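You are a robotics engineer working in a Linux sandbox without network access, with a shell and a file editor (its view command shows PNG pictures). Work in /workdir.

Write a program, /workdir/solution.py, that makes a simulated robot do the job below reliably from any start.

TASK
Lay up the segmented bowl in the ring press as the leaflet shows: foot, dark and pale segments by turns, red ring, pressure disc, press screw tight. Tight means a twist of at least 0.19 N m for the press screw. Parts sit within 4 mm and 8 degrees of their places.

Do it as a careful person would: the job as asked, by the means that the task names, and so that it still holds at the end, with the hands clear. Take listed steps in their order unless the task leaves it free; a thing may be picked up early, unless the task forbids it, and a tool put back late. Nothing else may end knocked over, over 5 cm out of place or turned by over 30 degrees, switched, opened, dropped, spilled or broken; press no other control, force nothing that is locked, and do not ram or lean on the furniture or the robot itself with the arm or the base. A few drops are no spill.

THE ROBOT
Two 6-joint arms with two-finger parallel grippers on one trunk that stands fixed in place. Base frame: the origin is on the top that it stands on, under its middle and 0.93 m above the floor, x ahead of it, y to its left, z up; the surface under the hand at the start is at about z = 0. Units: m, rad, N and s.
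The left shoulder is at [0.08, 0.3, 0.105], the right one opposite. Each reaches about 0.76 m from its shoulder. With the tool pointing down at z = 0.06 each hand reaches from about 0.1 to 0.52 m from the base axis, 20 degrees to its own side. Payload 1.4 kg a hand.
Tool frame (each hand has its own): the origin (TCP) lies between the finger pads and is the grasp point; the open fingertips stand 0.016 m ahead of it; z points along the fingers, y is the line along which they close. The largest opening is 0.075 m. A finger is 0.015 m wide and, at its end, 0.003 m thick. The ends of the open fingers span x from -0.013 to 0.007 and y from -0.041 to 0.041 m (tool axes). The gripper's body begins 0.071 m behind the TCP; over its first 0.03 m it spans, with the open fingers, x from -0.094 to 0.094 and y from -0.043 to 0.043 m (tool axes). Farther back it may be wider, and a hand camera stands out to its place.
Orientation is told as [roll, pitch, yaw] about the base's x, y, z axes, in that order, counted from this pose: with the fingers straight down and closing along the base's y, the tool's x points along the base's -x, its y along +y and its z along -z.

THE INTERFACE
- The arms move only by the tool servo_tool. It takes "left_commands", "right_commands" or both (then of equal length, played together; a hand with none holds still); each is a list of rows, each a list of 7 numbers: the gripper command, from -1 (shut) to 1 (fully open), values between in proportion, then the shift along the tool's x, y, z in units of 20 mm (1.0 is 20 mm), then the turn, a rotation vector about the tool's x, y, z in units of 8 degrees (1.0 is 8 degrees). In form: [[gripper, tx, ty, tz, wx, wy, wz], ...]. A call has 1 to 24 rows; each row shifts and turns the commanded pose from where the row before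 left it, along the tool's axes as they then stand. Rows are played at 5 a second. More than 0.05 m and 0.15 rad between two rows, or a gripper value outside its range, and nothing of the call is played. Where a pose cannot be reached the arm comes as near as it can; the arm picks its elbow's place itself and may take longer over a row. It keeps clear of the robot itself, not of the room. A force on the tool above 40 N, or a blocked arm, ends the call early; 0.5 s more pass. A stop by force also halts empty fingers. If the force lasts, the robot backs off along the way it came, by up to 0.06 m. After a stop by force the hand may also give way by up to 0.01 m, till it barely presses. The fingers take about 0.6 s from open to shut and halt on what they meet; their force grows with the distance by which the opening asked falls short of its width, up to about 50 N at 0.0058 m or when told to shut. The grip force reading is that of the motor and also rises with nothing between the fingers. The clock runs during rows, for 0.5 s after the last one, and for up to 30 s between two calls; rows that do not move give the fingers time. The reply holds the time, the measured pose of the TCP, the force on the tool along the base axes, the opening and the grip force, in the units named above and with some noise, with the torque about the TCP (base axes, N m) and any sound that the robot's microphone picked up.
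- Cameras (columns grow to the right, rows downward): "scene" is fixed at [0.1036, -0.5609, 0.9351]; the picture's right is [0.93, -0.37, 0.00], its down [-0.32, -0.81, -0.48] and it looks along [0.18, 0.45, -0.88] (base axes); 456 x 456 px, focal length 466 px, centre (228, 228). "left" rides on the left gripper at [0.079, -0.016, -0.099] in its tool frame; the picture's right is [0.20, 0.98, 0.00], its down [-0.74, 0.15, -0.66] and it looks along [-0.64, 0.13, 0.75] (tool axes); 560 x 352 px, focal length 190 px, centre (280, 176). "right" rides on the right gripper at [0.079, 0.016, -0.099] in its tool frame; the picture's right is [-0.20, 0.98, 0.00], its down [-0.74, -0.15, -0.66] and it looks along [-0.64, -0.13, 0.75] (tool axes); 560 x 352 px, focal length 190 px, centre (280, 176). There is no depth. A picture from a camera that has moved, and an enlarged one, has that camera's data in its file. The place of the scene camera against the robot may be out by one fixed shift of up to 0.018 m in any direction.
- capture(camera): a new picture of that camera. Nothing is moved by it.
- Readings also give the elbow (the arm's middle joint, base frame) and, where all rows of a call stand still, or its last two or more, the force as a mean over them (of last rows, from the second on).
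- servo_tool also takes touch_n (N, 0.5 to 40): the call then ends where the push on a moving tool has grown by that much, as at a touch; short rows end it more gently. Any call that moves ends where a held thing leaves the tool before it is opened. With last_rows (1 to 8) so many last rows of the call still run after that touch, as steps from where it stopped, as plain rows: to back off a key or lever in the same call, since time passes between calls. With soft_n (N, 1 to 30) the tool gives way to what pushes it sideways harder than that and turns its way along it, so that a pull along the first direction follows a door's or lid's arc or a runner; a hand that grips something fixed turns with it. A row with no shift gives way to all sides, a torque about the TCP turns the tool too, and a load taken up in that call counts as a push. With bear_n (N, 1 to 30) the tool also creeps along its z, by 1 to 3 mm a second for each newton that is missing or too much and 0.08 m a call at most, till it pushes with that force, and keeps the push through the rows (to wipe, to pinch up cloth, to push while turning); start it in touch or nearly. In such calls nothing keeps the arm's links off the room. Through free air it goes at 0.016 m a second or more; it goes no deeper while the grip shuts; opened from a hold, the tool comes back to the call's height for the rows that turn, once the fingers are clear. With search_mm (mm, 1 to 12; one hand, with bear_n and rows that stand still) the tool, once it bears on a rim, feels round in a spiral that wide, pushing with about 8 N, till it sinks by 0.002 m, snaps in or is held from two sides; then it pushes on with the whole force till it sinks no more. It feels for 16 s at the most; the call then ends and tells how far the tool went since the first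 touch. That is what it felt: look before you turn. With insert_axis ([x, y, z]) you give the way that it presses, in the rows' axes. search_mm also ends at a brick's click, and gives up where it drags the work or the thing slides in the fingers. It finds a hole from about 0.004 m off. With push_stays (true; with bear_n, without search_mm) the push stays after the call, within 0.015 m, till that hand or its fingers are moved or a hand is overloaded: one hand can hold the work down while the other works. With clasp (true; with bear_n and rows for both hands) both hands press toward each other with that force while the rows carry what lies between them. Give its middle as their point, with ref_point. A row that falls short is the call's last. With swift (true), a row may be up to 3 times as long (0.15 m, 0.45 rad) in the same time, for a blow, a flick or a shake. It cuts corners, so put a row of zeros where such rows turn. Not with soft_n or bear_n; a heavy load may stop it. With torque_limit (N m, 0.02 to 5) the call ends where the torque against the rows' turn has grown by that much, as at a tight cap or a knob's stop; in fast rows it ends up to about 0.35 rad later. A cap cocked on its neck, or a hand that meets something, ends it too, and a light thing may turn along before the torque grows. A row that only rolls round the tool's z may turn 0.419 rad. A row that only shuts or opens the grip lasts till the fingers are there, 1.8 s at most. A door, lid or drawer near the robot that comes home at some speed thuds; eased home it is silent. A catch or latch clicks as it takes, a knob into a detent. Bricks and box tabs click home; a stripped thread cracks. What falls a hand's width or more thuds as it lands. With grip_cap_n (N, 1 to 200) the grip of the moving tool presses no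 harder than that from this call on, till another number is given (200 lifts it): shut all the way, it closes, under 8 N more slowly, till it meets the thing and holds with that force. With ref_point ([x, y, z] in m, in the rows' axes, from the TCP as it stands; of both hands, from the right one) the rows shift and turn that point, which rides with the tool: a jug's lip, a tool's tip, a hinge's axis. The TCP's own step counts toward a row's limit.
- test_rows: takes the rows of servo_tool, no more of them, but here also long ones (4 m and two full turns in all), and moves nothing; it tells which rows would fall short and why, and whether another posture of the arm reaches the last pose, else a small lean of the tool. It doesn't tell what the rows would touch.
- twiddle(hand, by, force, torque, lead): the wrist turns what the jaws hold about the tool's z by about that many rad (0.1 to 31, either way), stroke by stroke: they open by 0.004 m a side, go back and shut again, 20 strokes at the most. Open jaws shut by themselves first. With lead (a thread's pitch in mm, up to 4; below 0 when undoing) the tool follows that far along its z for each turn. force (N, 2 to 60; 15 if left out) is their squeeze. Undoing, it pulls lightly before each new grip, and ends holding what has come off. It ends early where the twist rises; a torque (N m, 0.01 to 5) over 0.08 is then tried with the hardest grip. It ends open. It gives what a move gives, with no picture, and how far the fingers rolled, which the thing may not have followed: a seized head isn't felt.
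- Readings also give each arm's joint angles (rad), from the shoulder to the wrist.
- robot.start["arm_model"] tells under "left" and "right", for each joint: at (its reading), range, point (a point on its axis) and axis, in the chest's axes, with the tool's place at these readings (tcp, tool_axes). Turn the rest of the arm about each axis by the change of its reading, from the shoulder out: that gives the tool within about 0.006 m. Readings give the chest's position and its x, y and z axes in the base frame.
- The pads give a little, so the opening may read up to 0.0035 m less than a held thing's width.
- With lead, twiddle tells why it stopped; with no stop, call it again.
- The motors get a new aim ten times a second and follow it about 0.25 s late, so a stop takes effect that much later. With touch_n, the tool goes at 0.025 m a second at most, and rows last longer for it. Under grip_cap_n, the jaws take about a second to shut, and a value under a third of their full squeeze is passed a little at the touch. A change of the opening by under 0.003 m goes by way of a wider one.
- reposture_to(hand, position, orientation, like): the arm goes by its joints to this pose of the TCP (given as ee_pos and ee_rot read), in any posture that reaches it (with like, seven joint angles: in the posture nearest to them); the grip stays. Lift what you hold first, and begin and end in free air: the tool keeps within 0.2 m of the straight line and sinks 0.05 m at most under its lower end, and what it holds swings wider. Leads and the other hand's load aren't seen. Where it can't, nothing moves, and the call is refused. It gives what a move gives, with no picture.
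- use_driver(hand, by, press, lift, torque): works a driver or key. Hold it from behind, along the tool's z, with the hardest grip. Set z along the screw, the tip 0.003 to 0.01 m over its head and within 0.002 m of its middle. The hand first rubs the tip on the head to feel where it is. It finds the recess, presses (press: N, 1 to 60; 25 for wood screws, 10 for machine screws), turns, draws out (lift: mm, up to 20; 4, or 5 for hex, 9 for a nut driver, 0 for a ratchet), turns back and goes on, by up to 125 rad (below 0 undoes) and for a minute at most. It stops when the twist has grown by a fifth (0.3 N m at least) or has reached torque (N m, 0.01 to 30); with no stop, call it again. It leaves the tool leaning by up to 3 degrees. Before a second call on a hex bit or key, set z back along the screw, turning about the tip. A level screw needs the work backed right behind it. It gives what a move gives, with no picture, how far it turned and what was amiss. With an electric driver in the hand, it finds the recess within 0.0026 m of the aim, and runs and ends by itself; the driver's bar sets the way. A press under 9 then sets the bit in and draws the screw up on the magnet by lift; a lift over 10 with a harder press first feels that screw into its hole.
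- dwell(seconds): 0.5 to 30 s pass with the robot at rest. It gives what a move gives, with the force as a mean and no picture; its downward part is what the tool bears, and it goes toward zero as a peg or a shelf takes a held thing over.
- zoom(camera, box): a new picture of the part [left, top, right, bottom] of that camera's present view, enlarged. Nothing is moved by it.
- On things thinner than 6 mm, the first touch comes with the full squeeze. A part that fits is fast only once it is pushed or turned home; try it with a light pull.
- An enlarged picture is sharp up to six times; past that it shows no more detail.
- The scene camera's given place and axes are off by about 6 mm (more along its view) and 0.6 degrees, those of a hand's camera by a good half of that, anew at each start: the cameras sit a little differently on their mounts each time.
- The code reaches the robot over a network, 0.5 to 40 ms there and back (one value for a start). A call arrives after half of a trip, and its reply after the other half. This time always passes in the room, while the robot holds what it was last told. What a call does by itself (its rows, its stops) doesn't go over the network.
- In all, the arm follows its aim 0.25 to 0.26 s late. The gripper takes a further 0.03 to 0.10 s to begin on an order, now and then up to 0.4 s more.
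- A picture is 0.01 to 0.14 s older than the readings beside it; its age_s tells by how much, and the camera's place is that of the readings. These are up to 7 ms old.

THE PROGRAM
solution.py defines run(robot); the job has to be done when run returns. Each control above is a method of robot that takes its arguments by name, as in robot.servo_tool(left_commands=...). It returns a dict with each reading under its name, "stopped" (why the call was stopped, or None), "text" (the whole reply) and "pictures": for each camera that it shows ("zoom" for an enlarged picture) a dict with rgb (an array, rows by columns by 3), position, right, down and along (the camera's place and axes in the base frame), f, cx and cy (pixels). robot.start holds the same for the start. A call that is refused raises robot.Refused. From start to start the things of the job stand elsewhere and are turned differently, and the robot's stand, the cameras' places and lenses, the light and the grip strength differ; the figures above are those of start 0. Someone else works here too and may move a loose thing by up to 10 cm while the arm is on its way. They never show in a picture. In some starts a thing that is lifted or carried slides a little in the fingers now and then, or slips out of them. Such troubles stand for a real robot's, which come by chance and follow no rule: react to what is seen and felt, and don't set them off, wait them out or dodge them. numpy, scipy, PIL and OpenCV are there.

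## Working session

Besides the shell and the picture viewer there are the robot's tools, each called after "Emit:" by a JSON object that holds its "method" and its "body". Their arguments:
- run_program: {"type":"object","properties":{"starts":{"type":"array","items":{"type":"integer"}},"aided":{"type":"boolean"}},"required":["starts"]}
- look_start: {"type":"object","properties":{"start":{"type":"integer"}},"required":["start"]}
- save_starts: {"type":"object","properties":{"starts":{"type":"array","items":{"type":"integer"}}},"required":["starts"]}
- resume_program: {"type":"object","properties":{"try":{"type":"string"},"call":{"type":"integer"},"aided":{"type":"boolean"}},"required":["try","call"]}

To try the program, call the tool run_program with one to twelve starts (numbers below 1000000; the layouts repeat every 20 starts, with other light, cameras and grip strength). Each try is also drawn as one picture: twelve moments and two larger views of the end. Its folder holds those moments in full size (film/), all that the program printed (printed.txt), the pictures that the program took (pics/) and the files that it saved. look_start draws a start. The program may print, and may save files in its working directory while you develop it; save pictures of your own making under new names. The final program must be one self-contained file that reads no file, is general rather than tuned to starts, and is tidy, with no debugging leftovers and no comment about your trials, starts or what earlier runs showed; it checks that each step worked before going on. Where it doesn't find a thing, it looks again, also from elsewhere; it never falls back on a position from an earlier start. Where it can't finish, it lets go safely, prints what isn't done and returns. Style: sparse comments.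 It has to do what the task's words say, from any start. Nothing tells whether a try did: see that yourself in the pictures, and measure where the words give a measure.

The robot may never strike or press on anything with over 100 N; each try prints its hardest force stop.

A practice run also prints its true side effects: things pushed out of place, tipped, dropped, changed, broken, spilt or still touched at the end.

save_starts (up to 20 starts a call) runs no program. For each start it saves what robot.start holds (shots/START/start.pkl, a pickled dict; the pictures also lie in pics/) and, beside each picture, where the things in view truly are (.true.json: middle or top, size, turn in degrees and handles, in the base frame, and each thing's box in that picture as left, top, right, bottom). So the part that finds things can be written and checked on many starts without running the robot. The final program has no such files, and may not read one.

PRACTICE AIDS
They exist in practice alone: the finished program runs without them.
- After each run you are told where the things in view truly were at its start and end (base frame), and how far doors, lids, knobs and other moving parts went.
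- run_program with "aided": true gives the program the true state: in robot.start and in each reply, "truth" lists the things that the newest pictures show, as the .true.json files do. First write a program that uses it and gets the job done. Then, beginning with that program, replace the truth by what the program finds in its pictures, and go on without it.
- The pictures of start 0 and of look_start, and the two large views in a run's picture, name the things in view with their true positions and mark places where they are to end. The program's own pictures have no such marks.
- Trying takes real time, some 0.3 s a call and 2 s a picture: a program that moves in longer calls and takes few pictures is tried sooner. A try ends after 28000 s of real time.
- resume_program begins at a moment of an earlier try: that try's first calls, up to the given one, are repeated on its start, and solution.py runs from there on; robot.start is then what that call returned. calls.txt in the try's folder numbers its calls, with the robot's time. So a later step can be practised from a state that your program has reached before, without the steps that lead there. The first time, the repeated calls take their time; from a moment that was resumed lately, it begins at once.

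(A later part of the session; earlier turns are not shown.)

Emit:
{"method": "run_program", "body": {"starts": [22,23,24,26,27,29,30,31,33,34,36,37]}}

```text
start 22: the program ran to its end; ended at 774 s after 824 calls; force stops 0; side effects: none; picture: runs/023_start22/film.png
truly, at the start (base frame, m): eight-sided bowl foot middle [0.44, 0.267, 0.018], turned 72.0 degrees; walnut bowl segment middle [0.216, 0.237, 0.025], turned 75.0 degrees; maple bowl segment middle [0.188, 0.329, 0.013], turned 138.0 degrees; walnut bowl segment middle [0.172, 0.413, 0.013], turned 124.0 degrees; maple bowl segment middle [0.355, 0.27, 0.025], turned 104.0 degrees; walnut bowl segment middle [0.347, 0.344, 0.025], turned 116.0 degrees; maple bowl segment middle [0.335, 0.415, 0.025], turned -90.0 degrees; walnut bowl segment middle [0.428, 0.355, 0.025], turned 165.0 degrees; maple bowl segment middle [0.401, 0.45, 0.025], turned -69.0 degrees; red bowl segment middle [0.195, -0.043, 0.019], turned -107.0 degrees; red bowl segment middle [0.292, -0.071, 0.025], turned -76.0 degrees; red bowl segment middle [0.265, -0.182, 0.025], turned 0.0 degrees; red bowl segment middle [0.178, -0.206, 0.017], turned -36.0 degrees; red bowl segment middle [0.358, -0.052, 0.025], turned 0.0 degrees; red bowl segment middle [0.358, -0.117, 0.025], turned 0.0 degrees; red bowl segment middle [0.358, -0.182, 0.025], turned 0.0 degrees
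truly, at the end (base frame, m): maple bowl segment middle [0.327, 0.058, 0.054], turned 135.0 degrees; red bowl segment middle [0.306, 0.066, 0.079], turned 112.0 degrees; red bowl segment middle [0.306, 0.11, 0.079], turned 67.0 degrees; red bowl segment middle [0.338, 0.035, 0.079], turned 157.0 degrees; pressure disc middle [0.359, 0.089, 0.102], turned -51.0 degrees; press screw middle [0.36, 0.09, 0.093], turned -62.0 degrees; long cardboard box middle [0.39, -0.63, 0.1], turned -178.0 degrees; ring press middle [0.36, 0.09, 0.043], turned -90.0 degrees; bowl parts board middle [0.39, 0.09, 0.031], turned -90.0 degrees
pressure disc: the press cannot be made out
The bowl is laid up and the press screw is tight.

start 23: the program ran to its end; ended at 897 s after 1208 calls; force stops 0; side effects: none; picture: runs/023_start23/film.png
truly, at the start (base frame, m): eight-sided bowl foot middle [0.41, 0.047, 0.018], turned -90.0 degrees; walnut bowl segment middle [0.211, 0.028, 0.025], turned -62.0 degrees; maple bowl segment middle [0.171, 0.137, 0.013], turned -75.0 degrees; maple bowl segment middle [0.335, 0.045, 0.025], turned -90.0 degrees; walnut bowl segment middle [0.339, 0.111, 0.025], turned 172.0 degrees; maple bowl segment middle [0.333, 0.263, 0.025], turned -161.0 degrees; walnut bowl segment middle [0.405, 0.136, 0.025], turned -90.0 degrees; maple bowl segment middle [0.405, 0.22, 0.025], turned -90.0 degrees; red bowl segment middle [0.18, -0.243, 0.017], turned -163.0 degrees; red bowl segment middle [0.265, -0.317, 0.025], turned 0.0 degrees; red bowl segment middle [0.28, -0.418, 0.025], turned -55.0 degrees; red bowl segment middle [0.358, -0.252, 0.025], turned 0.0 degrees; red bowl segment middle [0.358, -0.317, 0.025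], turned 0.0 degrees; red bowl segment middle [0.358, -0.382, 0.025], turned 0.0 degrees; red bowl segment middle [0.32, -0.505, 0.019], turned -31.0 degrees; pressure disc middle [0.493, -0.32, 0.029], turned -90.0 degrees
truly, at the end (base frame, m): maple bowl segment middle [0.328, -0.143, 0.054], turned 135.0 degrees; maple bowl segment middle [0.327, -0.079, 0.054], turned 45.0 degrees; red bowl segment middle [0.306, -0.088, 0.079], turned 67.0 degrees; red bowl segment middle [0.306, -0.132, 0.079], turned 112.0 degrees; red bowl segment middle [0.336, -0.164, 0.079], turned 157.0 degrees; red bowl segment middle [0.381, -0.057, 0.079], turned -23.0 degrees; red bowl segment middle [0.382, -0.164, 0.079], turned -158.0 degrees; red bowl segment middle [0.415, -0.131, 0.079], turned -112.0 degrees; red bowl segment middle [0.337, -0.057, 0.079], turned 22.0 degrees; pressure disc middle [0.359, -0.11, 0.102], turned -46.0 degrees; press screw middle [0.36, -0.11, 0.093], turned 120.0 degrees; ring press middle [0.36, -0.11, 0.043], turned -90.0 degrees; spare bar lamp middle [0.177, 0.617, 0.011], turned -172.0 degrees; bowl parts board middle [0.39, -0.11, 0.031], turned -90.0 degrees
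red segment at 247.5 degrees: the part is not where it was
red segment at 157.5 degrees: the hand met something
press screw: the part is not where it was
press screw: the part is not where it was
The bowl is laid up and the press screw is tight.

start 24: the program ran to its end; ended at 1550 s after 1790 calls; force stops 0; side effects: none; picture: runs/023_start24/film.png
truly, at the start (base frame, m): eight-sided bowl foot middle [0.436, 0.15, 0.018], turned 94.0 degrees; walnut bowl segment middle [0.191, 0.165, 0.018], turned -42.0 degrees; maple bowl segment middle [0.179, 0.249, 0.017], turned -77.0 degrees; walnut bowl segment middle [0.216, 0.392, 0.017], turned -2.0 degrees; maple bowl segment middle [0.352, 0.159, 0.025], turned 2.0 degrees; walnut bowl segment middle [0.337, 0.238, 0.025], turned 86.0 degrees; maple bowl segment middle [0.34, 0.379, 0.021], turned -68.0 degrees; walnut bowl segment middle [0.405, 0.236, 0.025], turned -90.0 degrees; maple bowl segment middle [0.443, 0.365, 0.025], turned -102.0 degrees; red bowl segment middle [0.254, -0.162, 0.025], turned -167.0 degrees; red bowl segment middle [0.265, -0.217, 0.025], turned 0.0 degrees; red bowl segment middle [0.183, -0.353, 0.016], turned -5.0 degrees; red bowl segment middle [0.251, -0.412, 0.013], turned 155.0 degrees; red bowl segment middle [0.338, -0.154, 0.025], turned 155.0 degrees; red bowl segment middle [0.358, -0.217, 0.025], turned 0.0 degrees; red bowl segment middle [0.344, -0.283, 0.025], turned 169.0 degrees
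truly, at the end (base frame, m): eight-sided bowl foot middle [0.36, -0.011, 0.048], turned 0.0 degrees; walnut bowl segment middle [0.405, -0.012, 0.055], turned -90.0 degrees; maple bowl segment middle [0.328, 0.021, 0.055], turned 45.0 degrees; walnut bowl segment middle [0.359, 0.035, 0.055], turned -180.0 degrees; maple bowl segment middle [0.392, -0.043, 0.055], turned -136.0 degrees; walnut bowl segment middle [0.315, -0.011, 0.055], turned 90.0 degrees; maple bowl segment middle [0.328, -0.043, 0.055], turned 135.0 degrees; walnut bowl segment middle [0.36, -0.056, 0.055], turned 180.0 degrees; maple bowl segment middle [0.392, 0.021, 0.055], turned -46.0 degrees; red bowl segment middle [0.36, -0.072, 0.08], turned 163.0 degrees; red bowl segment middle [0.317, -0.054, 0.08], turned 118.0 degrees; red bowl segment middle [0.297, -0.011, 0.079], turned 73.0 degrees; red bowl segment middle [0.382, 0.044, 0.08], turned -23.0 degrees; red bowl segment middle [0.433, -0.007, 0.072], turned -116.0 degrees; red bowl segment middle [0.448, 0.07, 0.043], turned 43.0 degrees; red bowl segment middle [0.402, -0.054, 0.08], turned -152.0 degrees
walnut segment at 0 degrees: the part lies otherwise than thought
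walnut segment at 0 degrees: the hand met something
walnut segment at 90 degrees: the part is not where it was
red segment at 157.5 degrees: the part lies otherwise than thought
red segment at 157.5 degrees: the part lies otherwise than thought
pressure disc: the press cannot be made out
pressure disc: the held part cannot be made out
pressure disc: the part has slipped out
pressure disc: the press cannot be made out
pressure disc: the press cannot be made out
pressure disc: the press cannot be made out
red segment at 22.5 degrees: the part is not where it was
red segment at 67.5 degrees: the part does not go into its place
red segment at 67.5 degrees: the way is blocked
red segment at 202.5 degrees: the part is not where it was
red segment at 202.5 degrees: the press cannot be made out
red segment at 202.5 degrees: the press cannot be made out
red segment at 202.5 degrees: the press cannot be made out
red segment at 202.5 degrees: the part is not where it was
red segment at 202.5 degrees: the press cannot be made out
red segment at 202.5 degrees: the press cannot be made out
red segment at 202.5 degrees: the press cannot be made out
red segment at 202.5 degrees: the part is not where it was
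red segment at 202.5 degrees: the part is not where it was
red segment at 202.5 degrees: the part is not where it was
red segment at 202.5 degrees: the press cannot be made out
red segment at 202.5 degrees: the press cannot be made out
red segment at 202.5 degrees: the part is not where it was
red segment at 202.5 degrees: the part is not where it was
red segment at 202.5 degrees: the part is not where it was
Not done: red segment at 202.5 degrees, red segment at 247.5 degrees, red segment at 292.5 degrees, red segment at 337.5 degrees, red segment at 22.5 degrees, red segment at 112.5 degrees, red segment at 157.5 degrees, pressure disc, press screw, tightening

start 26: the program ran to its end; ended at 812 s after 858 calls; force stops 0; side effects: none; picture: runs/023_start26/film.png
truly, at the start (base frame, m): eight-sided bowl foot middle [0.41, -0.053, 0.018], turned -90.0 degrees; walnut bowl segment middle [0.177, -0.095, 0.013], turned -120.0 degrees; maple bowl segment middle [0.201, 0.01, 0.022], turned 24.0 degrees; walnut bowl segment middle [0.188, 0.142, 0.013], turned 12.0 degrees; maple bowl segment middle [0.335, -0.055, 0.025], turned -90.0 degrees; walnut bowl segment middle [0.33, 0.012, 0.025], turned 44.0 degrees; maple bowl segment middle [0.335, 0.115, 0.025], turned -90.0 degrees; walnut bowl segment middle [0.405, 0.036, 0.025], turned -90.0 degrees; maple bowl segment middle [0.418, 0.148, 0.025], turned -163.0 degrees; red bowl segment middle [0.174, -0.386, 0.013], turned 121.0 degrees; red bowl segment middle [0.265, -0.417, 0.025], turned 0.0 degrees; red bowl segment middle [0.193, -0.491, 0.013], turned 88.0 degrees; red bowl segment middle [0.185, -0.594, 0.013], turned -100.0 degrees; red bowl segment middle [0.358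, -0.352, 0.025], turned 0.0 degrees; red bowl segment middle [0.354, -0.409, 0.025], turned -28.0 degrees; red bowl segment middle [0.358, -0.482, 0.025], turned 0.0 degrees
truly, at the end (base frame, m): walnut bowl segment middle [0.314, -0.209, 0.054], turned 90.0 degrees; maple bowl segment middle [0.327, -0.242, 0.054], turned 135.0 degrees; maple bowl segment middle [0.328, -0.178, 0.054], turned 46.0 degrees; red bowl segment middle [0.307, -0.189, 0.079], turned 68.0 degrees; red bowl segment middle [0.413, -0.231, 0.079], turned -113.0 degrees; red bowl segment middle [0.306, -0.233, 0.079], turned 113.0 degrees; red bowl segment middle [0.381, -0.265, 0.079], turned -157.0 degrees; red bowl segment middle [0.337, -0.157, 0.079], turned 23.0 degrees; red bowl segment middle [0.381, -0.156, 0.079], turned -23.0 degrees; red bowl segment middle [0.337, -0.264, 0.079], turned 158.0 degrees; pressure disc middle [0.36, -0.21, 0.102], turned -53.0 degrees; press screw middle [0.36, -0.21, 0.093], turned -164.0 degrees; ring press middle [0.36, -0.21, 0.043], turned -90.0 degrees; bowl parts board middle [0.39, -0.21, 0.031], turned -90.0 degrees
The bowl is laid up and the press screw is tight.

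start 27: the program ran to its end; ended at 960 s after 1238 calls; force stops 0; side effects: none; picture: runs/023_start27/film.png
truly, at the start (base frame, m): eight-sided bowl foot middle [0.437, 0.084, 0.018], turned -162.0 degrees; walnut bowl segment middle [0.184, 0.067, 0.013], turned -110.0 degrees; maple bowl segment middle [0.194, 0.143, 0.02], turned 10.0 degrees; maple bowl segment middle [0.335, 0.095, 0.025], turned -90.0 degrees; walnut bowl segment middle [0.318, 0.171, 0.025], turned -82.0 degrees; maple bowl segment middle [0.306, 0.298, 0.025], turned 73.0 degrees; walnut bowl segment middle [0.415, 0.181, 0.025], turned 90.0 degrees; maple bowl segment middle [0.429, 0.304, 0.025], turned -162.0 degrees; red bowl segment middle [0.22, -0.191, 0.025], turned 14.0 degrees; red bowl segment middle [0.165, -0.263, 0.013], turned -126.0 degrees; red bowl segment middle [0.265, -0.332, 0.025], turned 0.0 degrees; red bowl segment middle [0.265, -0.482, 0.013], turned -133.0 degrees; red bowl segment middle [0.358, -0.202, 0.025], turned 0.0 degrees; red bowl segment middle [0.358, -0.267, 0.025], turned 0.0 degrees; red bowl segment middle [0.358, -0.332, 0.025], turned 0.0 degrees; red bowl segment middle [0.358, -0.397, 0.025], turned 0.0 degrees
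truly, at the end (base frame, m): maple bowl segment middle [0.328, -0.093, 0.054], turned 135.0 degrees; walnut bowl segment middle [0.36, -0.106, 0.054], turned -180.0 degrees; maple bowl segment middle [0.392, -0.028, 0.054], turned -45.0 degrees; red bowl segment middle [0.413, -0.037, 0.079], turned -67.0 degrees; red bowl segment middle [0.338, -0.114, 0.079], turned 158.0 degrees; red bowl segment middle [0.382, -0.006, 0.079], turned -22.0 degrees; red bowl segment middle [0.382, -0.114, 0.079], turned -157.0 degrees; red bowl segment middle [0.414, -0.081, 0.079], turned -112.0 degrees; pressure disc middle [0.359, -0.061, 0.102], turned -60.0 degrees; press screw middle [0.36, -0.06, 0.093], turned -23.0 degrees; ring press middle [0.36, -0.06, 0.043], turned -90.0 degrees; bowl parts board middle [0.39, -0.06, 0.031], turned -90.0 degrees
walnut segment at 180 degrees: the part is not where it was
walnut segment at 180 degrees: the part is not where it was
red segment at 157.5 degrees: the hand met something
The bowl is laid up and the press screw is tight.

start 29: the program ran to its end; ended at 915 s after 982 calls; force stops 0; side effects: none; picture: runs/023_start29/film.png
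truly, at the start (base frame, m): eight-sided bowl foot middle [0.452, 0.102, 0.018], turned -65.0 degrees; walnut bowl segment middle [0.235, 0.089, 0.025], turned 72.0 degrees; walnut bowl segment middle [0.172, 0.256, 0.017], turned 89.0 degrees; maple bowl segment middle [0.343, 0.08, 0.025], turned -32.0 degrees; walnut bowl segment middle [0.335, 0.18, 0.025], turned -90.0 degrees; maple bowl segment middle [0.321, 0.288, 0.025], turned -62.0 degrees; walnut bowl segment middle [0.405, 0.186, 0.025], turned -90.0 degrees; maple bowl segment middle [0.406, 0.254, 0.025], turned -42.0 degrees; red bowl segment middle [0.173, -0.224, 0.013], turned -98.0 degrees; red bowl segment middle [0.252, -0.31, 0.025], turned 6.0 degrees; red bowl segment middle [0.171, -0.376, 0.013], turned -55.0 degrees; red bowl segment middle [0.293, -0.471, 0.013], turned -114.0 degrees; red bowl segment middle [0.358, -0.202, 0.025], turned 0.0 degrees; red bowl segment middle [0.358, -0.267, 0.025], turned 0.0 degrees; red bowl segment middle [0.358, -0.332, 0.025], turned 0.0 degrees; red bowl segment middle [0.358, -0.397, 0.025], turned 0.0 degrees
truly, at the end (base frame, m): maple bowl segment middle [0.327, -0.029, 0.054], turned 45.0 degrees; walnut bowl segment middle [0.36, -0.015, 0.054], turned 0.0 degrees; maple bowl segment middle [0.328, -0.093, 0.054], turned 135.0 degrees; walnut bowl segment middle [0.36, -0.106, 0.054], turned 180.0 degrees; red bowl segment middle [0.382, -0.114, 0.079], turned -158.0 degrees; red bowl segment middle [0.337, -0.008, 0.079], turned 22.0 degrees; red bowl segment middle [0.337, -0.114, 0.079], turned 157.0 degrees; red bowl segment middle [0.414, -0.082, 0.079], turned -114.0 degrees; pressure disc middle [0.36, -0.06, 0.102],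 turned -67.0 degrees; press screw middle [0.36, -0.06, 0.093], turned -13.0 degrees; ring press middle [0.36, -0.06, 0.043], turned -90.0 degrees; bowl parts board middle [0.39, -0.06, 0.031], turned -90.0 degrees; long cardboard box middle [0.39, -0.78, 0.1], turned -178.0 degrees
walnut segment at 90 degrees: the part is not where it was
The bowl is laid up and the press screw is tight.

start 30: the program ran to its end; ended at 1105 s after 1080 calls; force stops 0; side effects: none; picture: runs/023_start30/film.png
truly, at the start (base frame, m): eight-sided bowl foot middle [0.469, 0.077, 0.018], turned 93.0 degrees; walnut bowl segment middle [0.212, 0.018, 0.025], turned -115.0 degrees; maple bowl segment middle [0.239, 0.102, 0.025], turned -8.0 degrees; walnut bowl segment middle [0.219, 0.294, 0.013], turned -82.0 degrees; maple bowl segment middle [0.335, 0.045, 0.025], turned -90.0 degrees; walnut bowl segment middle [0.335, 0.13, 0.025], turned -90.0 degrees; maple bowl segment middle [0.283, 0.291, 0.013], turned 167.0 degrees; walnut bowl segment middle [0.427, 0.154, 0.025], turned 169.0 degrees; maple bowl segment middle [0.398, 0.259, 0.025], turned 80.0 degrees; red bowl segment middle [0.212, -0.308, 0.025], turned -128.0 degrees; red bowl segment middle [0.265, -0.382, 0.025], turned 0.0 degrees; red bowl segment middle [0.198, -0.447, 0.02], turned -27.0 degrees; red bowl segment middle [0.358, -0.252, 0.025], turned 0.0 degrees; red bowl segment middle [0.358, -0.317, 0.025], turned 0.0 degrees; red bowl segment middle [0.358, -0.382, 0.025], turned 0.0 degrees; red bowl segment middle [0.332, -0.438, 0.025], turned -22.0 degrees
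truly, at the end (base frame, m): walnut bowl segment middle [0.359, -0.156, 0.054], turned -180.0 degrees; walnut bowl segment middle [0.36, -0.065, 0.054], turned 0.0 degrees; maple bowl segment middle [0.327, -0.142, 0.054], turned 135.0 degrees; maple bowl segment middle [0.392, -0.078, 0.054], turned -45.0 degrees; red bowl segment middle [0.336, -0.164, 0.079], turned 158.0 degrees; red bowl segment middle [0.382, -0.164, 0.079], turned -157.0 degrees; red bowl segment middle [0.382, -0.056, 0.079], turned -22.0 degrees; red bowl segment middle [0.306, -0.088, 0.079], turned 68.0 degrees; red bowl segment middle [0.338, -0.056, 0.079], turned 23.0 degrees; red bowl segment middle [0.306, -0.132, 0.079], turned 113.0 degrees; red bowl segment middle [0.415, -0.131, 0.079], turned -113.0 degrees; red bowl segment middle [0.413, -0.087, 0.079], turned -68.0 degrees; pressure disc middle [0.359, -0.11, 0.102], turned -52.0 degrees; press screw middle [0.36, -0.11, 0.093], turned -32.0 degrees; ring press middle [0.36, -0.11, 0.043], turned -90.0 degrees; spare bar lamp middle [0.177, 0.617, 0.011], turned -172.0 degrees
foot: the part lies otherwise than thought
foot: the part is not where it was
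foot: the part lies otherwise than thought
foot: the hand met something
foot: no room for the fingers
foot: the part is not where it was
foot: the way is blocked
foot: the part is not where it was
foot: the way is blocked
foot: the part is not where it was
foot: the hand met something
foot: no room for the fingers
foot: the part lies otherwise than thought
foot: the way is blocked
foot: the part is not where it was
foot: the part lies otherwise than thought
foot: the way is blocked
foot: no room for the fingers
walnut segment at 180 degrees: the part lies otherwise than thought
maple segment at 225 degrees: the part is not where it was
red segment at 337.5 degrees: the part is not where it was
pressure disc: the press cannot be made out
pressure disc: the part is not where it was
The bowl is laid up and the press screw is tight.

start 31: the program ran to its end; ended at 772 s after 876 calls; force stops 0; side effects: none; picture: runs/023_start31/film.png
truly, at the start (base frame, m): eight-sided bowl foot middle [0.389, 0.128, 0.018], turned -100.0 degrees; walnut bowl segment middle [0.195, 0.175, 0.02], turned 41.0 degrees; maple bowl segment middle [0.265, 0.23, 0.025], turned -90.0 degrees; walnut bowl segment middle [0.244, 0.35, 0.025], turned 127.0 degrees; maple bowl segment middle [0.286, 0.149, 0.025], turned 82.0 degrees; walnut bowl segment middle [0.335, 0.23, 0.025], turned -90.0 degrees; maple bowl segment middle [0.347, 0.412, 0.013], turned -60.0 degrees; walnut bowl segment middle [0.421, 0.219, 0.025], turned 56.0 degrees; maple bowl segment middle [0.437, 0.361, 0.025], turned -25.0 degrees; red bowl segment middle [0.218, -0.056, 0.025], turned -24.0 degrees; red bowl segment middle [0.173, -0.184, 0.013], turned -39.0 degrees; red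 bowl segment middle [0.251, -0.253, 0.025], turned 125.0 degrees; red bowl segment middle [0.265, -0.347, 0.025], turned 0.0 degrees; red bowl segment middle [0.333, -0.153, 0.025], turned 37.0 degrees; red bowl segment middle [0.358, -0.217, 0.025], turned 0.0 degrees; red bowl segment middle [0.345, -0.276, 0.025], turned 157.0 degrees
truly, at the end (base frame, m): maple bowl segment middle [0.392, 0.021, 0.054], turned -45.0 degrees; red bowl segment middle [0.413, 0.014, 0.079], turned -68.0 degrees; red bowl segment middle [0.307, 0.011, 0.079], turned 67.0 degrees; red bowl segment middle [0.415, -0.032, 0.079], turned -113.0 degrees; red bowl segment middle [0.307, -0.033, 0.079], turned 113.0 degrees; red bowl segment middle [0.337, 0.043, 0.079], turned 22.0 degrees; red bowl segment middle [0.381, 0.044, 0.079], turned -23.0 degrees; red bowl segment middle [0.338, -0.065, 0.079], turned 158.0 degrees; red bowl segment middle [0.382, -0.065, 0.079], turned -157.0 degrees; pressure disc middle [0.36, -0.011, 0.102], turned -66.0 degrees; press screw middle [0.36, -0.01, 0.093], turned -13.0 degrees; long cardboard box middle [0.39, -0.73, 0.1], turned -178.0 degrees; ring press middle [0.36, -0.01, 0.043], turned -90.0 degrees; spare bar lamp middle [0.177, 0.717, 0.011], turned -172.0 degrees; bowl parts board middle [0.39, -0.01, 0.031], turned -90.0 degrees
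foot: the part lies otherwise than thought
walnut segment at 180 degrees: the part is not where it was
The bowl is laid up and the press screw is tight.

start 33: the program ran to its end; ended at 788 s after 800 calls; force stops 0; side effects: none; picture: runs/023_start33/film.png
truly, at the start (base frame, m): eight-sided bowl foot middle [0.475, 0.059, 0.018], turned -61.0 degrees; walnut bowl segment middle [0.265, 0.045, 0.025], turned -90.0 degrees; maple bowl segment middle [0.257, 0.119, 0.025], turned -6.0 degrees; walnut bowl segment middle [0.22, 0.208, 0.025], turned -141.0 degrees; maple bowl segment middle [0.376, 0.062, 0.025], turned 76.0 degrees; walnut bowl segment middle [0.346, 0.16, 0.025], turned 138.0 degrees; maple bowl segment middle [0.301, 0.304, 0.013], turned -25.0 degrees; walnut bowl segment middle [0.405, 0.136, 0.025], turned -90.0 degrees; maple bowl segment middle [0.448, 0.288, 0.013], turned -25.0 degrees; red bowl segment middle [0.214, -0.216, 0.025], turned 99.0 degrees; red bowl segment middle [0.235, -0.297, 0.025], turned -130.0 degrees; red bowl segment middle [0.194, -0.392, 0.019], turned -116.0 degrees; red bowl segment middle [0.358, -0.252, 0.025], turned 0.0 degrees; red bowl segment middle [0.358, -0.317, 0.025], turned 0.0 degrees; red bowl segment middle [0.358, -0.382, 0.025], turned 0.0 degrees; red bowl segment middle [0.321, -0.531, 0.013], turned -170.0 degrees
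truly, at the end (base frame, m): walnut bowl segment middle [0.36, -0.156, 0.054], turned -180.0 degrees; maple bowl segment middle [0.328, -0.143, 0.054], turned 135.0 degrees; maple bowl segment middle [0.392, -0.078, 0.054], turned -46.0 degrees; red bowl segment middle [0.336, -0.057, 0.079], turned 23.0 degrees; red bowl segment middle [0.338, -0.165, 0.079], turned 157.0 degrees; red bowl segment middle [0.414, -0.133, 0.079], turned -112.0 degrees; red bowl segment middle [0.306, -0.09, 0.079], turned 67.0 degrees; red bowl segment middle [0.38, -0.055, 0.079], turned -22.0 degrees; red bowl segment middle [0.306, -0.134, 0.079], turned 112.0 degrees; red bowl segment middle [0.413, -0.085, 0.079], turned -69.0 degrees; red bowl segment middle [0.382, -0.164, 0.079], turned -158.0 degrees; pressure disc middle [0.359, -0.11, 0.102], turned -57.0 degrees; press screw middle [0.36, -0.11, 0.093], turned -30.0 degrees; ring press middle [0.36, -0.11, 0.043], turned -90.0 degrees; bowl parts board middle [0.39, -0.11, 0.031], turned -90.0 degrees
red segment at 292.5 degrees: the part has slipped out
red segment at 157.5 degrees: the part lies otherwise than thought
The bowl is laid up and the press screw is tight.

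start 34: the program ran to its end; ended at 1075 s after 1266 calls; force stops 0; side effects: none; picture: runs/023_start34/film.png
truly, at the start (base frame, m): eight-sided bowl foot middle [0.41, 0.047, 0.018], turned -90.0 degrees; walnut bowl segment middle [0.238, 0.067, 0.025], turned -21.0 degrees; maple bowl segment middle [0.22, 0.128, 0.025], turned -176.0 degrees; walnut bowl segment middle [0.223, 0.228, 0.025], turned 60.0 degrees; maple bowl segment middle [0.335, 0.045, 0.025], turned -90.0 degrees; walnut bowl segment middle [0.335, 0.13, 0.025], turned -90.0 degrees; maple bowl segment middle [0.321, 0.303, 0.013], turned -34.0 degrees; walnut bowl segment middle [0.402, 0.155, 0.025], turned -153.0 degrees; maple bowl segment middle [0.424, 0.238, 0.025], turned 38.0 degrees; red bowl segment middle [0.199, -0.243, 0.021], turned -155.0 degrees; red bowl segment middle [0.231, -0.318, 0.025], turned -98.0 degrees; red bowl segment middle [0.178, -0.394, 0.013], turned -1.0 degrees; red bowl segment middle [0.207, -0.508, 0.013], turned 93.0 degrees; red bowl segment middle [0.358, -0.252, 0.025], turned 0.0 degrees; red bowl segment middle [0.358, -0.317, 0.025], turned 0.0 degrees; red bowl segment middle [0.347, -0.392, 0.025], turned -16.0 degrees
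truly, at the end (base frame, m): walnut bowl segment middle [0.314, -0.11, 0.054], turned 90.0 degrees; maple bowl segment middle [0.328, -0.143, 0.054], turned 135.0 degrees; walnut bowl segment middle [0.359, -0.156, 0.054], turned -180.0 degrees; red bowl segment middle [0.307, -0.09, 0.079], turned 67.0 degrees; red bowl segment middle [0.382, -0.164, 0.079], turned -158.0 degrees; red bowl segment middle [0.337, -0.057, 0.079], turned 22.0 degrees; red bowl segment middle [0.338, -0.164, 0.079], turned 157.0 degrees; red bowl segment middle [0.414, -0.134, 0.079], turned -113.0 degrees; red bowl segment middle [0.306, -0.134, 0.079], turned 112.0 degrees; red bowl segment middle [0.414, -0.088, 0.079], turned -68.0 degrees; red bowl segment middle [0.383, -0.057, 0.079], turned -23.0 degrees; pressure disc middle [0.359, -0.11, 0.102], turned -60.0 degrees; press screw middle [0.5, 0.101, 0.026], turned 33.0 degrees; spare bar lamp middle [0.177, 0.617, 0.011], turned -172.0 degrees; ring press middle [0.36, -0.11, 0.043], turned -90.0 degrees; bowl parts board middle [0.39, -0.11, 0.031], turned -90.0 degrees
maple segment at 135 degrees: the part cannot be laid as it is held
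maple segment at 135 degrees: the part cannot be laid as it is held
maple segment at 135 degrees: the part cannot be laid as it is held
maple segment at 135 degrees: the part cannot be laid as it is held
maple segment at 135 degrees: the part cannot be laid as it is held
maple segment at 135 degrees: the part cannot be laid as it is held
maple segment at 135 degrees: the part cannot be laid as it is held
red segment at 202.5 degrees: the part does not go into its place
red segment at 202.5 degrees: the part does not go into its place
red segment at 202.5 degrees: the part does not go into its place
red segment at 202.5 degrees: the part does not go into its place
press screw: the part is not where it was
press screw: the part is not where it was
press screw: the part is not where it was
press screw: the part is not where it was
press screw: the part is not where it was
press screw: the part is not where it was
press screw: the part is not where it was
press screw: the part is not where it was
press screw: the part is not where it was
press screw: the part is not where it was
press screw: the part is not where it was
press screw: the part is not where it was
press screw: the part is not where it was
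press screw: the part is not where it was
press screw: the part is not where it was
press screw: the part is not where it was
press screw: the part is not where it was
press screw: the part is not where it was
press screw: the part is not where it was
press screw: the part is not where it was
Not done: press screw, tightening

start 36: the program ran to its end; ended at 2132 s after 2259 calls; force stops 2, the hardest at 40 N; side effects: none; picture: runs/023_start36/film.png
truly, at the start (base frame, m): eight-sided bowl foot middle [0.41, 0.147, 0.018], turned -90.0 degrees; walnut bowl segment middle [0.266, 0.13, 0.025], turned 99.0 degrees; maple bowl segment middle [0.223, 0.213, 0.025], turned 16.0 degrees; maple bowl segment middle [0.335, 0.145, 0.025], turned -90.0 degrees; walnut bowl segment middle [0.335, 0.23, 0.025], turned -90.0 degrees; maple bowl segment middle [0.36, 0.33, 0.025], turned 46.0 degrees; walnut bowl segment middle [0.405, 0.236, 0.025], turned -90.0 degrees; maple bowl segment middle [0.449, 0.379, 0.021], turned 56.0 degrees; red bowl segment middle [0.22, -0.064, 0.025], turned -47.0 degrees; red bowl segment middle [0.244, -0.242, 0.025], turned 105.0 degrees; red bowl segment middle [0.166, -0.278, 0.013], turned -178.0 degrees; red bowl segment middle [0.185, -0.347, 0.013], turned 108.0 degrees; red bowl segment middle [0.358, -0.152, 0.025], turned 0.0 degrees; red bowl segment middle [0.356, -0.202, 0.025], turned -8.0 degrees; red bowl segment middle [0.358, -0.282, 0.025], turned 0.0 degrees; red bowl segment middle [0.346, -0.368, 0.025], turned -67.0 degrees
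truly, at the end (base frame, m): walnut bowl segment middle [0.315, -0.011, 0.054], turned 90.0 degrees; walnut bowl segment middle [0.36, 0.035, 0.054], turned 1.0 degrees; maple bowl segment middle [0.328, 0.021, 0.054], turned 46.0 degrees; red bowl segment middle [0.34, -0.065, 0.079], turned 157.0 degrees; red bowl segment middle [0.383, -0.064, 0.079], turned 22.0 degrees; red bowl segment middle [0.415, 0.011, 0.079], turned -68.0 degrees; red bowl segment middle [0.415, -0.033, 0.079], turned 67.0 degrees; red bowl segment middle [0.309, 0.011, 0.079], turned -112.0 degrees; red bowl segment middle [0.338, 0.044, 0.079], turned -158.0 degrees; red bowl segment middle [0.383, 0.044, 0.079], turned 159.0 degrees; red bowl segment middle [0.308, -0.034, 0.079], turned 112.0 degrees; pressure disc middle [0.361, -0.01, 0.102], turned 39.0 degrees; press screw middle [0.361, -0.01, 0.093], turned 134.0 degrees; ring press middle [0.361, -0.01, 0.043], turned -90.0 degrees; spare bar lamp middle [0.177, 0.717, 0.011], turned -172.0 degrees; long cardboard box middle [0.39, -0.73, 0.1], turned -178.0 degrees
red segment at 292.5 degrees: the part is not where it was
red segment at 67.5 degrees: the part does not go into its place
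red segment at 67.5 degrees: the way is blocked
red segment at 67.5 degrees: the way is blocked
red segment at 67.5 degrees: the way is blocked
red segment at 67.5 degrees: the hand met something
red segment at 292.5 degrees: the part is not where it was
red segment at 202.5 degrees: the part is not where it was
red segment at 292.5 degrees: the part is not where it was
red segment at 292.5 degrees: the part lies otherwise than thought
red segment at 292.5 degrees: the part is not where it was
red segment at 292.5 degrees: the part is not where it was
red segment at 292.5 degrees: no room for the fingers
red segment at 292.5 degrees: the part is not where it was
red segment at 292.5 degrees: the part does not go into its place
red segment at 337.5 degrees: the part is not where it was
red segment at 22.5 degrees: the part is not where it was
red segment at 22.5 degrees: the part is not where it was
red segment at 67.5 degrees: the part is not where it was
red segment at 67.5 degrees: the part is not where it was
red segment at 67.5 degrees: the part lies otherwise than thought
red segment at 67.5 degrees: the part lies otherwise than thought
red segment at 67.5 degrees: the part lies otherwise than thought
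red segment at 112.5 degrees: the part is not where it was
red segment at 112.5 degrees: the part is not where it was
red segment at 112.5 degrees: the part lies otherwise than thought
red segment at 157.5 degrees: the part is not where it was
red segment at 157.5 degrees: the part is not where it was
red segment at 157.5 degrees: the part lies otherwise than thought
red segment at 157.5 degrees: the part lies otherwise than thought
The bowl is laid up and the press screw is tight.

start 37: the program ran to its end; ended at 1048 s after 1323 calls; force stops 0; side effects: none; picture: runs/023_start37/film.png
truly, at the start (base frame, m): eight-sided bowl foot middle [0.407, 0.045, 0.018], turned -174.0 degrees; walnut bowl segment middle [0.215, 0.045, 0.025], turned -90.0 degrees; maple bowl segment middle [0.19, 0.129, 0.025], turned 159.0 degrees; walnut bowl segment middle [0.167, 0.246, 0.025], turned -5.0 degrees; maple bowl segment middle [0.317, 0.032, 0.025], turned -120.0 degrees; walnut bowl segment middle [0.285, 0.13, 0.025], turned -90.0 degrees; maple bowl segment middle [0.313, 0.315, 0.013], turned -26.0 degrees; walnut bowl segment middle [0.355, 0.136, 0.025], turned -90.0 degrees; maple bowl segment middle [0.424, 0.247, 0.025], turned -77.0 degrees; red bowl segment middle [0.251, -0.241, 0.025], turned 22.0 degrees; red bowl segment middle [0.193, -0.312, 0.025], turned -2.0 degrees; red bowl segment middle [0.215, -0.382, 0.025], turned 0.0 degrees; red bowl segment middle [0.141, -0.502, 0.018], turned 20.0 degrees; red bowl segment middle [0.333, -0.249, 0.025], turned 103.0 degrees; red bowl segment middle [0.308, -0.317, 0.025], turned 0.0 degrees; red bowl segment middle [0.308, -0.382, 0.025], turned 0.0 degrees
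truly, at the end (base frame, m): walnut bowl segment middle [0.31, -0.156, 0.054], turned 180.0 degrees; maple bowl segment middle [0.341, -0.077, 0.054], turned -45.0 degrees; red bowl segment middle [0.363, -0.086, 0.079], turned -67.0 degrees; red bowl segment middle [0.255, -0.089, 0.079], turned 67.0 degrees; red bowl segment middle [0.331, -0.055, 0.079], turned -22.0 degrees; red bowl segment middle [0.333, -0.164, 0.079], turned -157.0 degrees; red bowl segment middle [0.287, -0.164, 0.079], turned 157.0 degrees; red bowl segment middle [0.364, -0.13, 0.079], turned -112.0 degrees; red bowl segment middle [0.256, -0.133, 0.079], turned 112.0 degrees; red bowl segment middle [0.288, -0.055, 0.079], turned 23.0 degrees; pressure disc middle [0.31, -0.11, 0.102], turned -58.0 degrees; press screw middle [0.31, -0.11, 0.093], turned -31.0 degrees; ring press middle [0.31, -0.11, 0.043], turned -90.0 degrees; bowl parts board middle [0.34, -0.11, 0.031], turned -90.0 degrees
maple segment at 225 degrees: the part is not where it was
walnut segment at 0 degrees: the part does not go into its place
maple segment at 135 degrees: the part lies otherwise than thought
red segment at 337.5 degrees: the part lies otherwise than thought
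red segment at 22.5 degrees: the part does not go into its place
The bowl is laid up and the press screw is tight.
```

```bash
cd /workdir; cat > lg.sh <<'E'
#!/bin/bash
# lg.sh RUN 'start regex' nlines [extra exclude]
grep -vE "laid|CHECK|^press off|^route|^SLID|   tries${4:+|$4}" runs/$1/notes.txt | sed -E 's/ segment at//; s/ degrees//' | sed -n "/$2/,\$p" | head -${3:-30} | cut -c1-135
E
chmod +x lg.sh; ./lg.sh 023_start24 'MOVE.*disc' 52
```

```text
MOVE 640 964 pressure disc right [493.0 -216.1 36.1 -0.3 0.1 -0.7] 10 1.47 False
near 969 0.746 0.964 [0.1 -0.5 0.7 0.0 -0.1 -0.3]
near 971 0.725 0.948 [-0.4 0.2 -0.3 -0.1 0.1 0.3]
grasp off [-1.4 0.1 -0.6 -0.0 -0.4 0.3]
hold 974 0.696 0.931 [-1.4 -0.6 -0.2 -0.0 0.4 0.1] gap 0.0366
in hand [-1.4 -0.6 -0.2 -0.0 0.4 0.1]
hold 976 0.732 0.96 [0.0 -0.0 -0.0 0.0 0.1 0.0] gap 0.0366
press 976 (0.714 0.952 42)
hold 978 0.719 0.954 [0.0 -0.0 -0.0 0.0 -0.0 0.2] gap 0.0366
press 978 (0.684 0.929 42)
TROUBLE 977 the press cannot be made out
TIGHT route 0.3 -0.00849 (0.03 0.017)
hold 981 0.732 0.983 [-0.0 0.0 0.1 -0.0 -0.0 0.1] gap 0.0366
set down [-0.4 -0.4 -0.2 0.0 0.1 -0.1]
press 990 (0.525 0.775 218)
press 993 (0.591 0.842 177)
MOVE 668 993 pressure disc right [289.0 -169.1 37.9 -0.5 0.1 0.8] 17 1.03 False
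near 998 0.766 0.949 [-0.2 0.3 -0.4 -0.1 0.0 -0.3]
near 1000 0.748 0.954 [0.1 -0.6 0.2 -0.0 0.0 -0.5]
grasp off [1.6 -0.2 -0.1 0.0 0.2 -0.1]
hold 1004 0.151 0.282 [-3.4 -2.8 -5.6 4.0 -5.3 0.1] gap 0.0394
TROUBLE 1003 the held part cannot be made out
stopped right stopped in row 3 (right hand): the held thing left the tool; the comma ()
TROUBLE 1005 the part has slipped out
LOST disc [289.1 -169.3 67.3 -0.3 0.1 -0.4]
found 1009 disc [288.8 -169.8 36.6 -0.2 -0.1 0.3] 0.702 0
press 1011 (0.597 0.864 213)
MOVE 684 1011 pressure disc right [288.8 -169.8 36.6 -0.2 -0.1 0.3] 17 1.03 False
near 1016 0.758 0.949 [-0.1 -0.1 -0.3 -0.1 0.1 -0.2]
near 1018 0.759 0.964 [-0.3 0.9 0.4 -0.0 -0.0 0.1]
grasp off [-0.5 -0.4 0.9 0.0 0.4 0.3]
hold 1021 0.74 0.964 [-0.3 -0.3 2.2 0.1 -0.3 0.2] gap 0.0364
in hand [-0.3 -0.3 2.2 0.1 -0.3 0.2]
TIGHT route 0.3 -0.0101 (0.0172 0.03)
hold 1023 0.725 0.947 [0.0 -0.0 0.0 0.0 0.1 0.1] gap 0.0364
press 1023 (0.754 1 43)
hold 1025 0.725 0.959 [0.0 0.0 -0.0 0.0 -0.0 0.2] gap 0.0364
press 1025 (0.681 0.907 43)
TROUBLE 1024 the press cannot be made out
TIGHT route 0.3 -0.00826 (0.03 0.017)
hold 1028 0.741 0.97 [-0.0 0.0 0.0 0.0 -0.0 0.3] gap 0.0364
set down [-1.2 0.5 -0.1 -0.2 0.4 0.1]
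press 1037 (0.535 0.779 217)
press 1040 (0.62 0.875 184)
MOVE 711 1040 pressure disc right [288.2 -168.6 37.0 -0.5 0.0 0.4] 17 1.04 False
near 1045 0.763 0.969 [0.3 -0.7 -0.1 -0.1 0.1 -0.1]
near 1047 0.742 0.944 [0.2 -0.0 -0.1 -0.0 0.0 0.3]
grasp off [-1.0 0.6 0.5 0.1 0.0 0.0]
hold 1050 0.734 0.977 [-1.0 -0.6 0.4 0.1 0.0 0.1] gap 0.0366
in hand [-1.0 -0.6 0.4 0.1 0.0 0.1]
TIGHT route 0.3 -0.0116 (0.0172 0.03)
hold 1052 0.723 0.966 [-0.0 -0.0 -0.0 -0.0 0.1 0.2] gap 0.0366
```

```bash
cd /workdir && ls && wc -l src/*.py && cat lg.sh sm.sh && ls runs | tail -20
```

```text
__pycache__
build.py
cmdv.py
devarm.py
dv.py
e1.py
ed.py
lag.py
lg.py
lg.sh
mont.py
pics
runs
rv.py
shots
sm.sh
solution.py
src
src_v1
src_v2
src_v3
start0
t1.py
t10.py
t11.py
t12.py
t13.py
t14.py
t15.py
t16.py
t17.py
t18.py
t19.py
t2.py
t20.py
t21.py
t22.py
t23.py
t24.py
t25.py
t26.py
t27.py
t28.py
t29.py
t3.py
t30.py
t31.py
t32.py
t33.py
t34.py
t35.py
t36.py
t37.py
t38.py
t4.py
t5.py
t6.py
t7.py
t8.py
t9.py
v
   142 src/a_geom.py
   347 src/b_vision.py
   234 src/c_things.py
   245 src/d_arm.py
   294 src/e_scene.py
   210 src/f_plan.py
   666 src/g_job.py
    80 src/y_dev.py
    11 src/z_main.py
  2229 total
#!/bin/bash
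# lg.sh RUN 'start regex' nlines [extra exclude]
grep -vE "laid|CHECK|^press off|^route|^SLID|   tries${4:+|$4}" runs/$1/notes.txt | sed -E 's/ segment at//; s/ degrees//' | sed -n "/$2/,\$p" | head -${3:-30} | cut -c1-135
#!/bin/bash
grep -E "${3:-TROUBLE|SLID|LOST|LOOSENED|SEARCH|NO MOVE|TIGHT|DISC MOVED|PRESS MOVED|stopped|missing|blocked|^gap|Traceback|Error|twists|^tip}" runs/$1/notes.txt | sed -E 's/ segment at//; s/ degrees//' | cut -c1-${2:-130}
022_start1
022_start12
022_start15
022_start2
022_start3
022_start4
022_start6
022_start8
023_start22
023_start23
023_start24
023_start26
023_start27
023_start29
023_start30
023_start31
023_start33
023_start34
023_start36
023_start37
```

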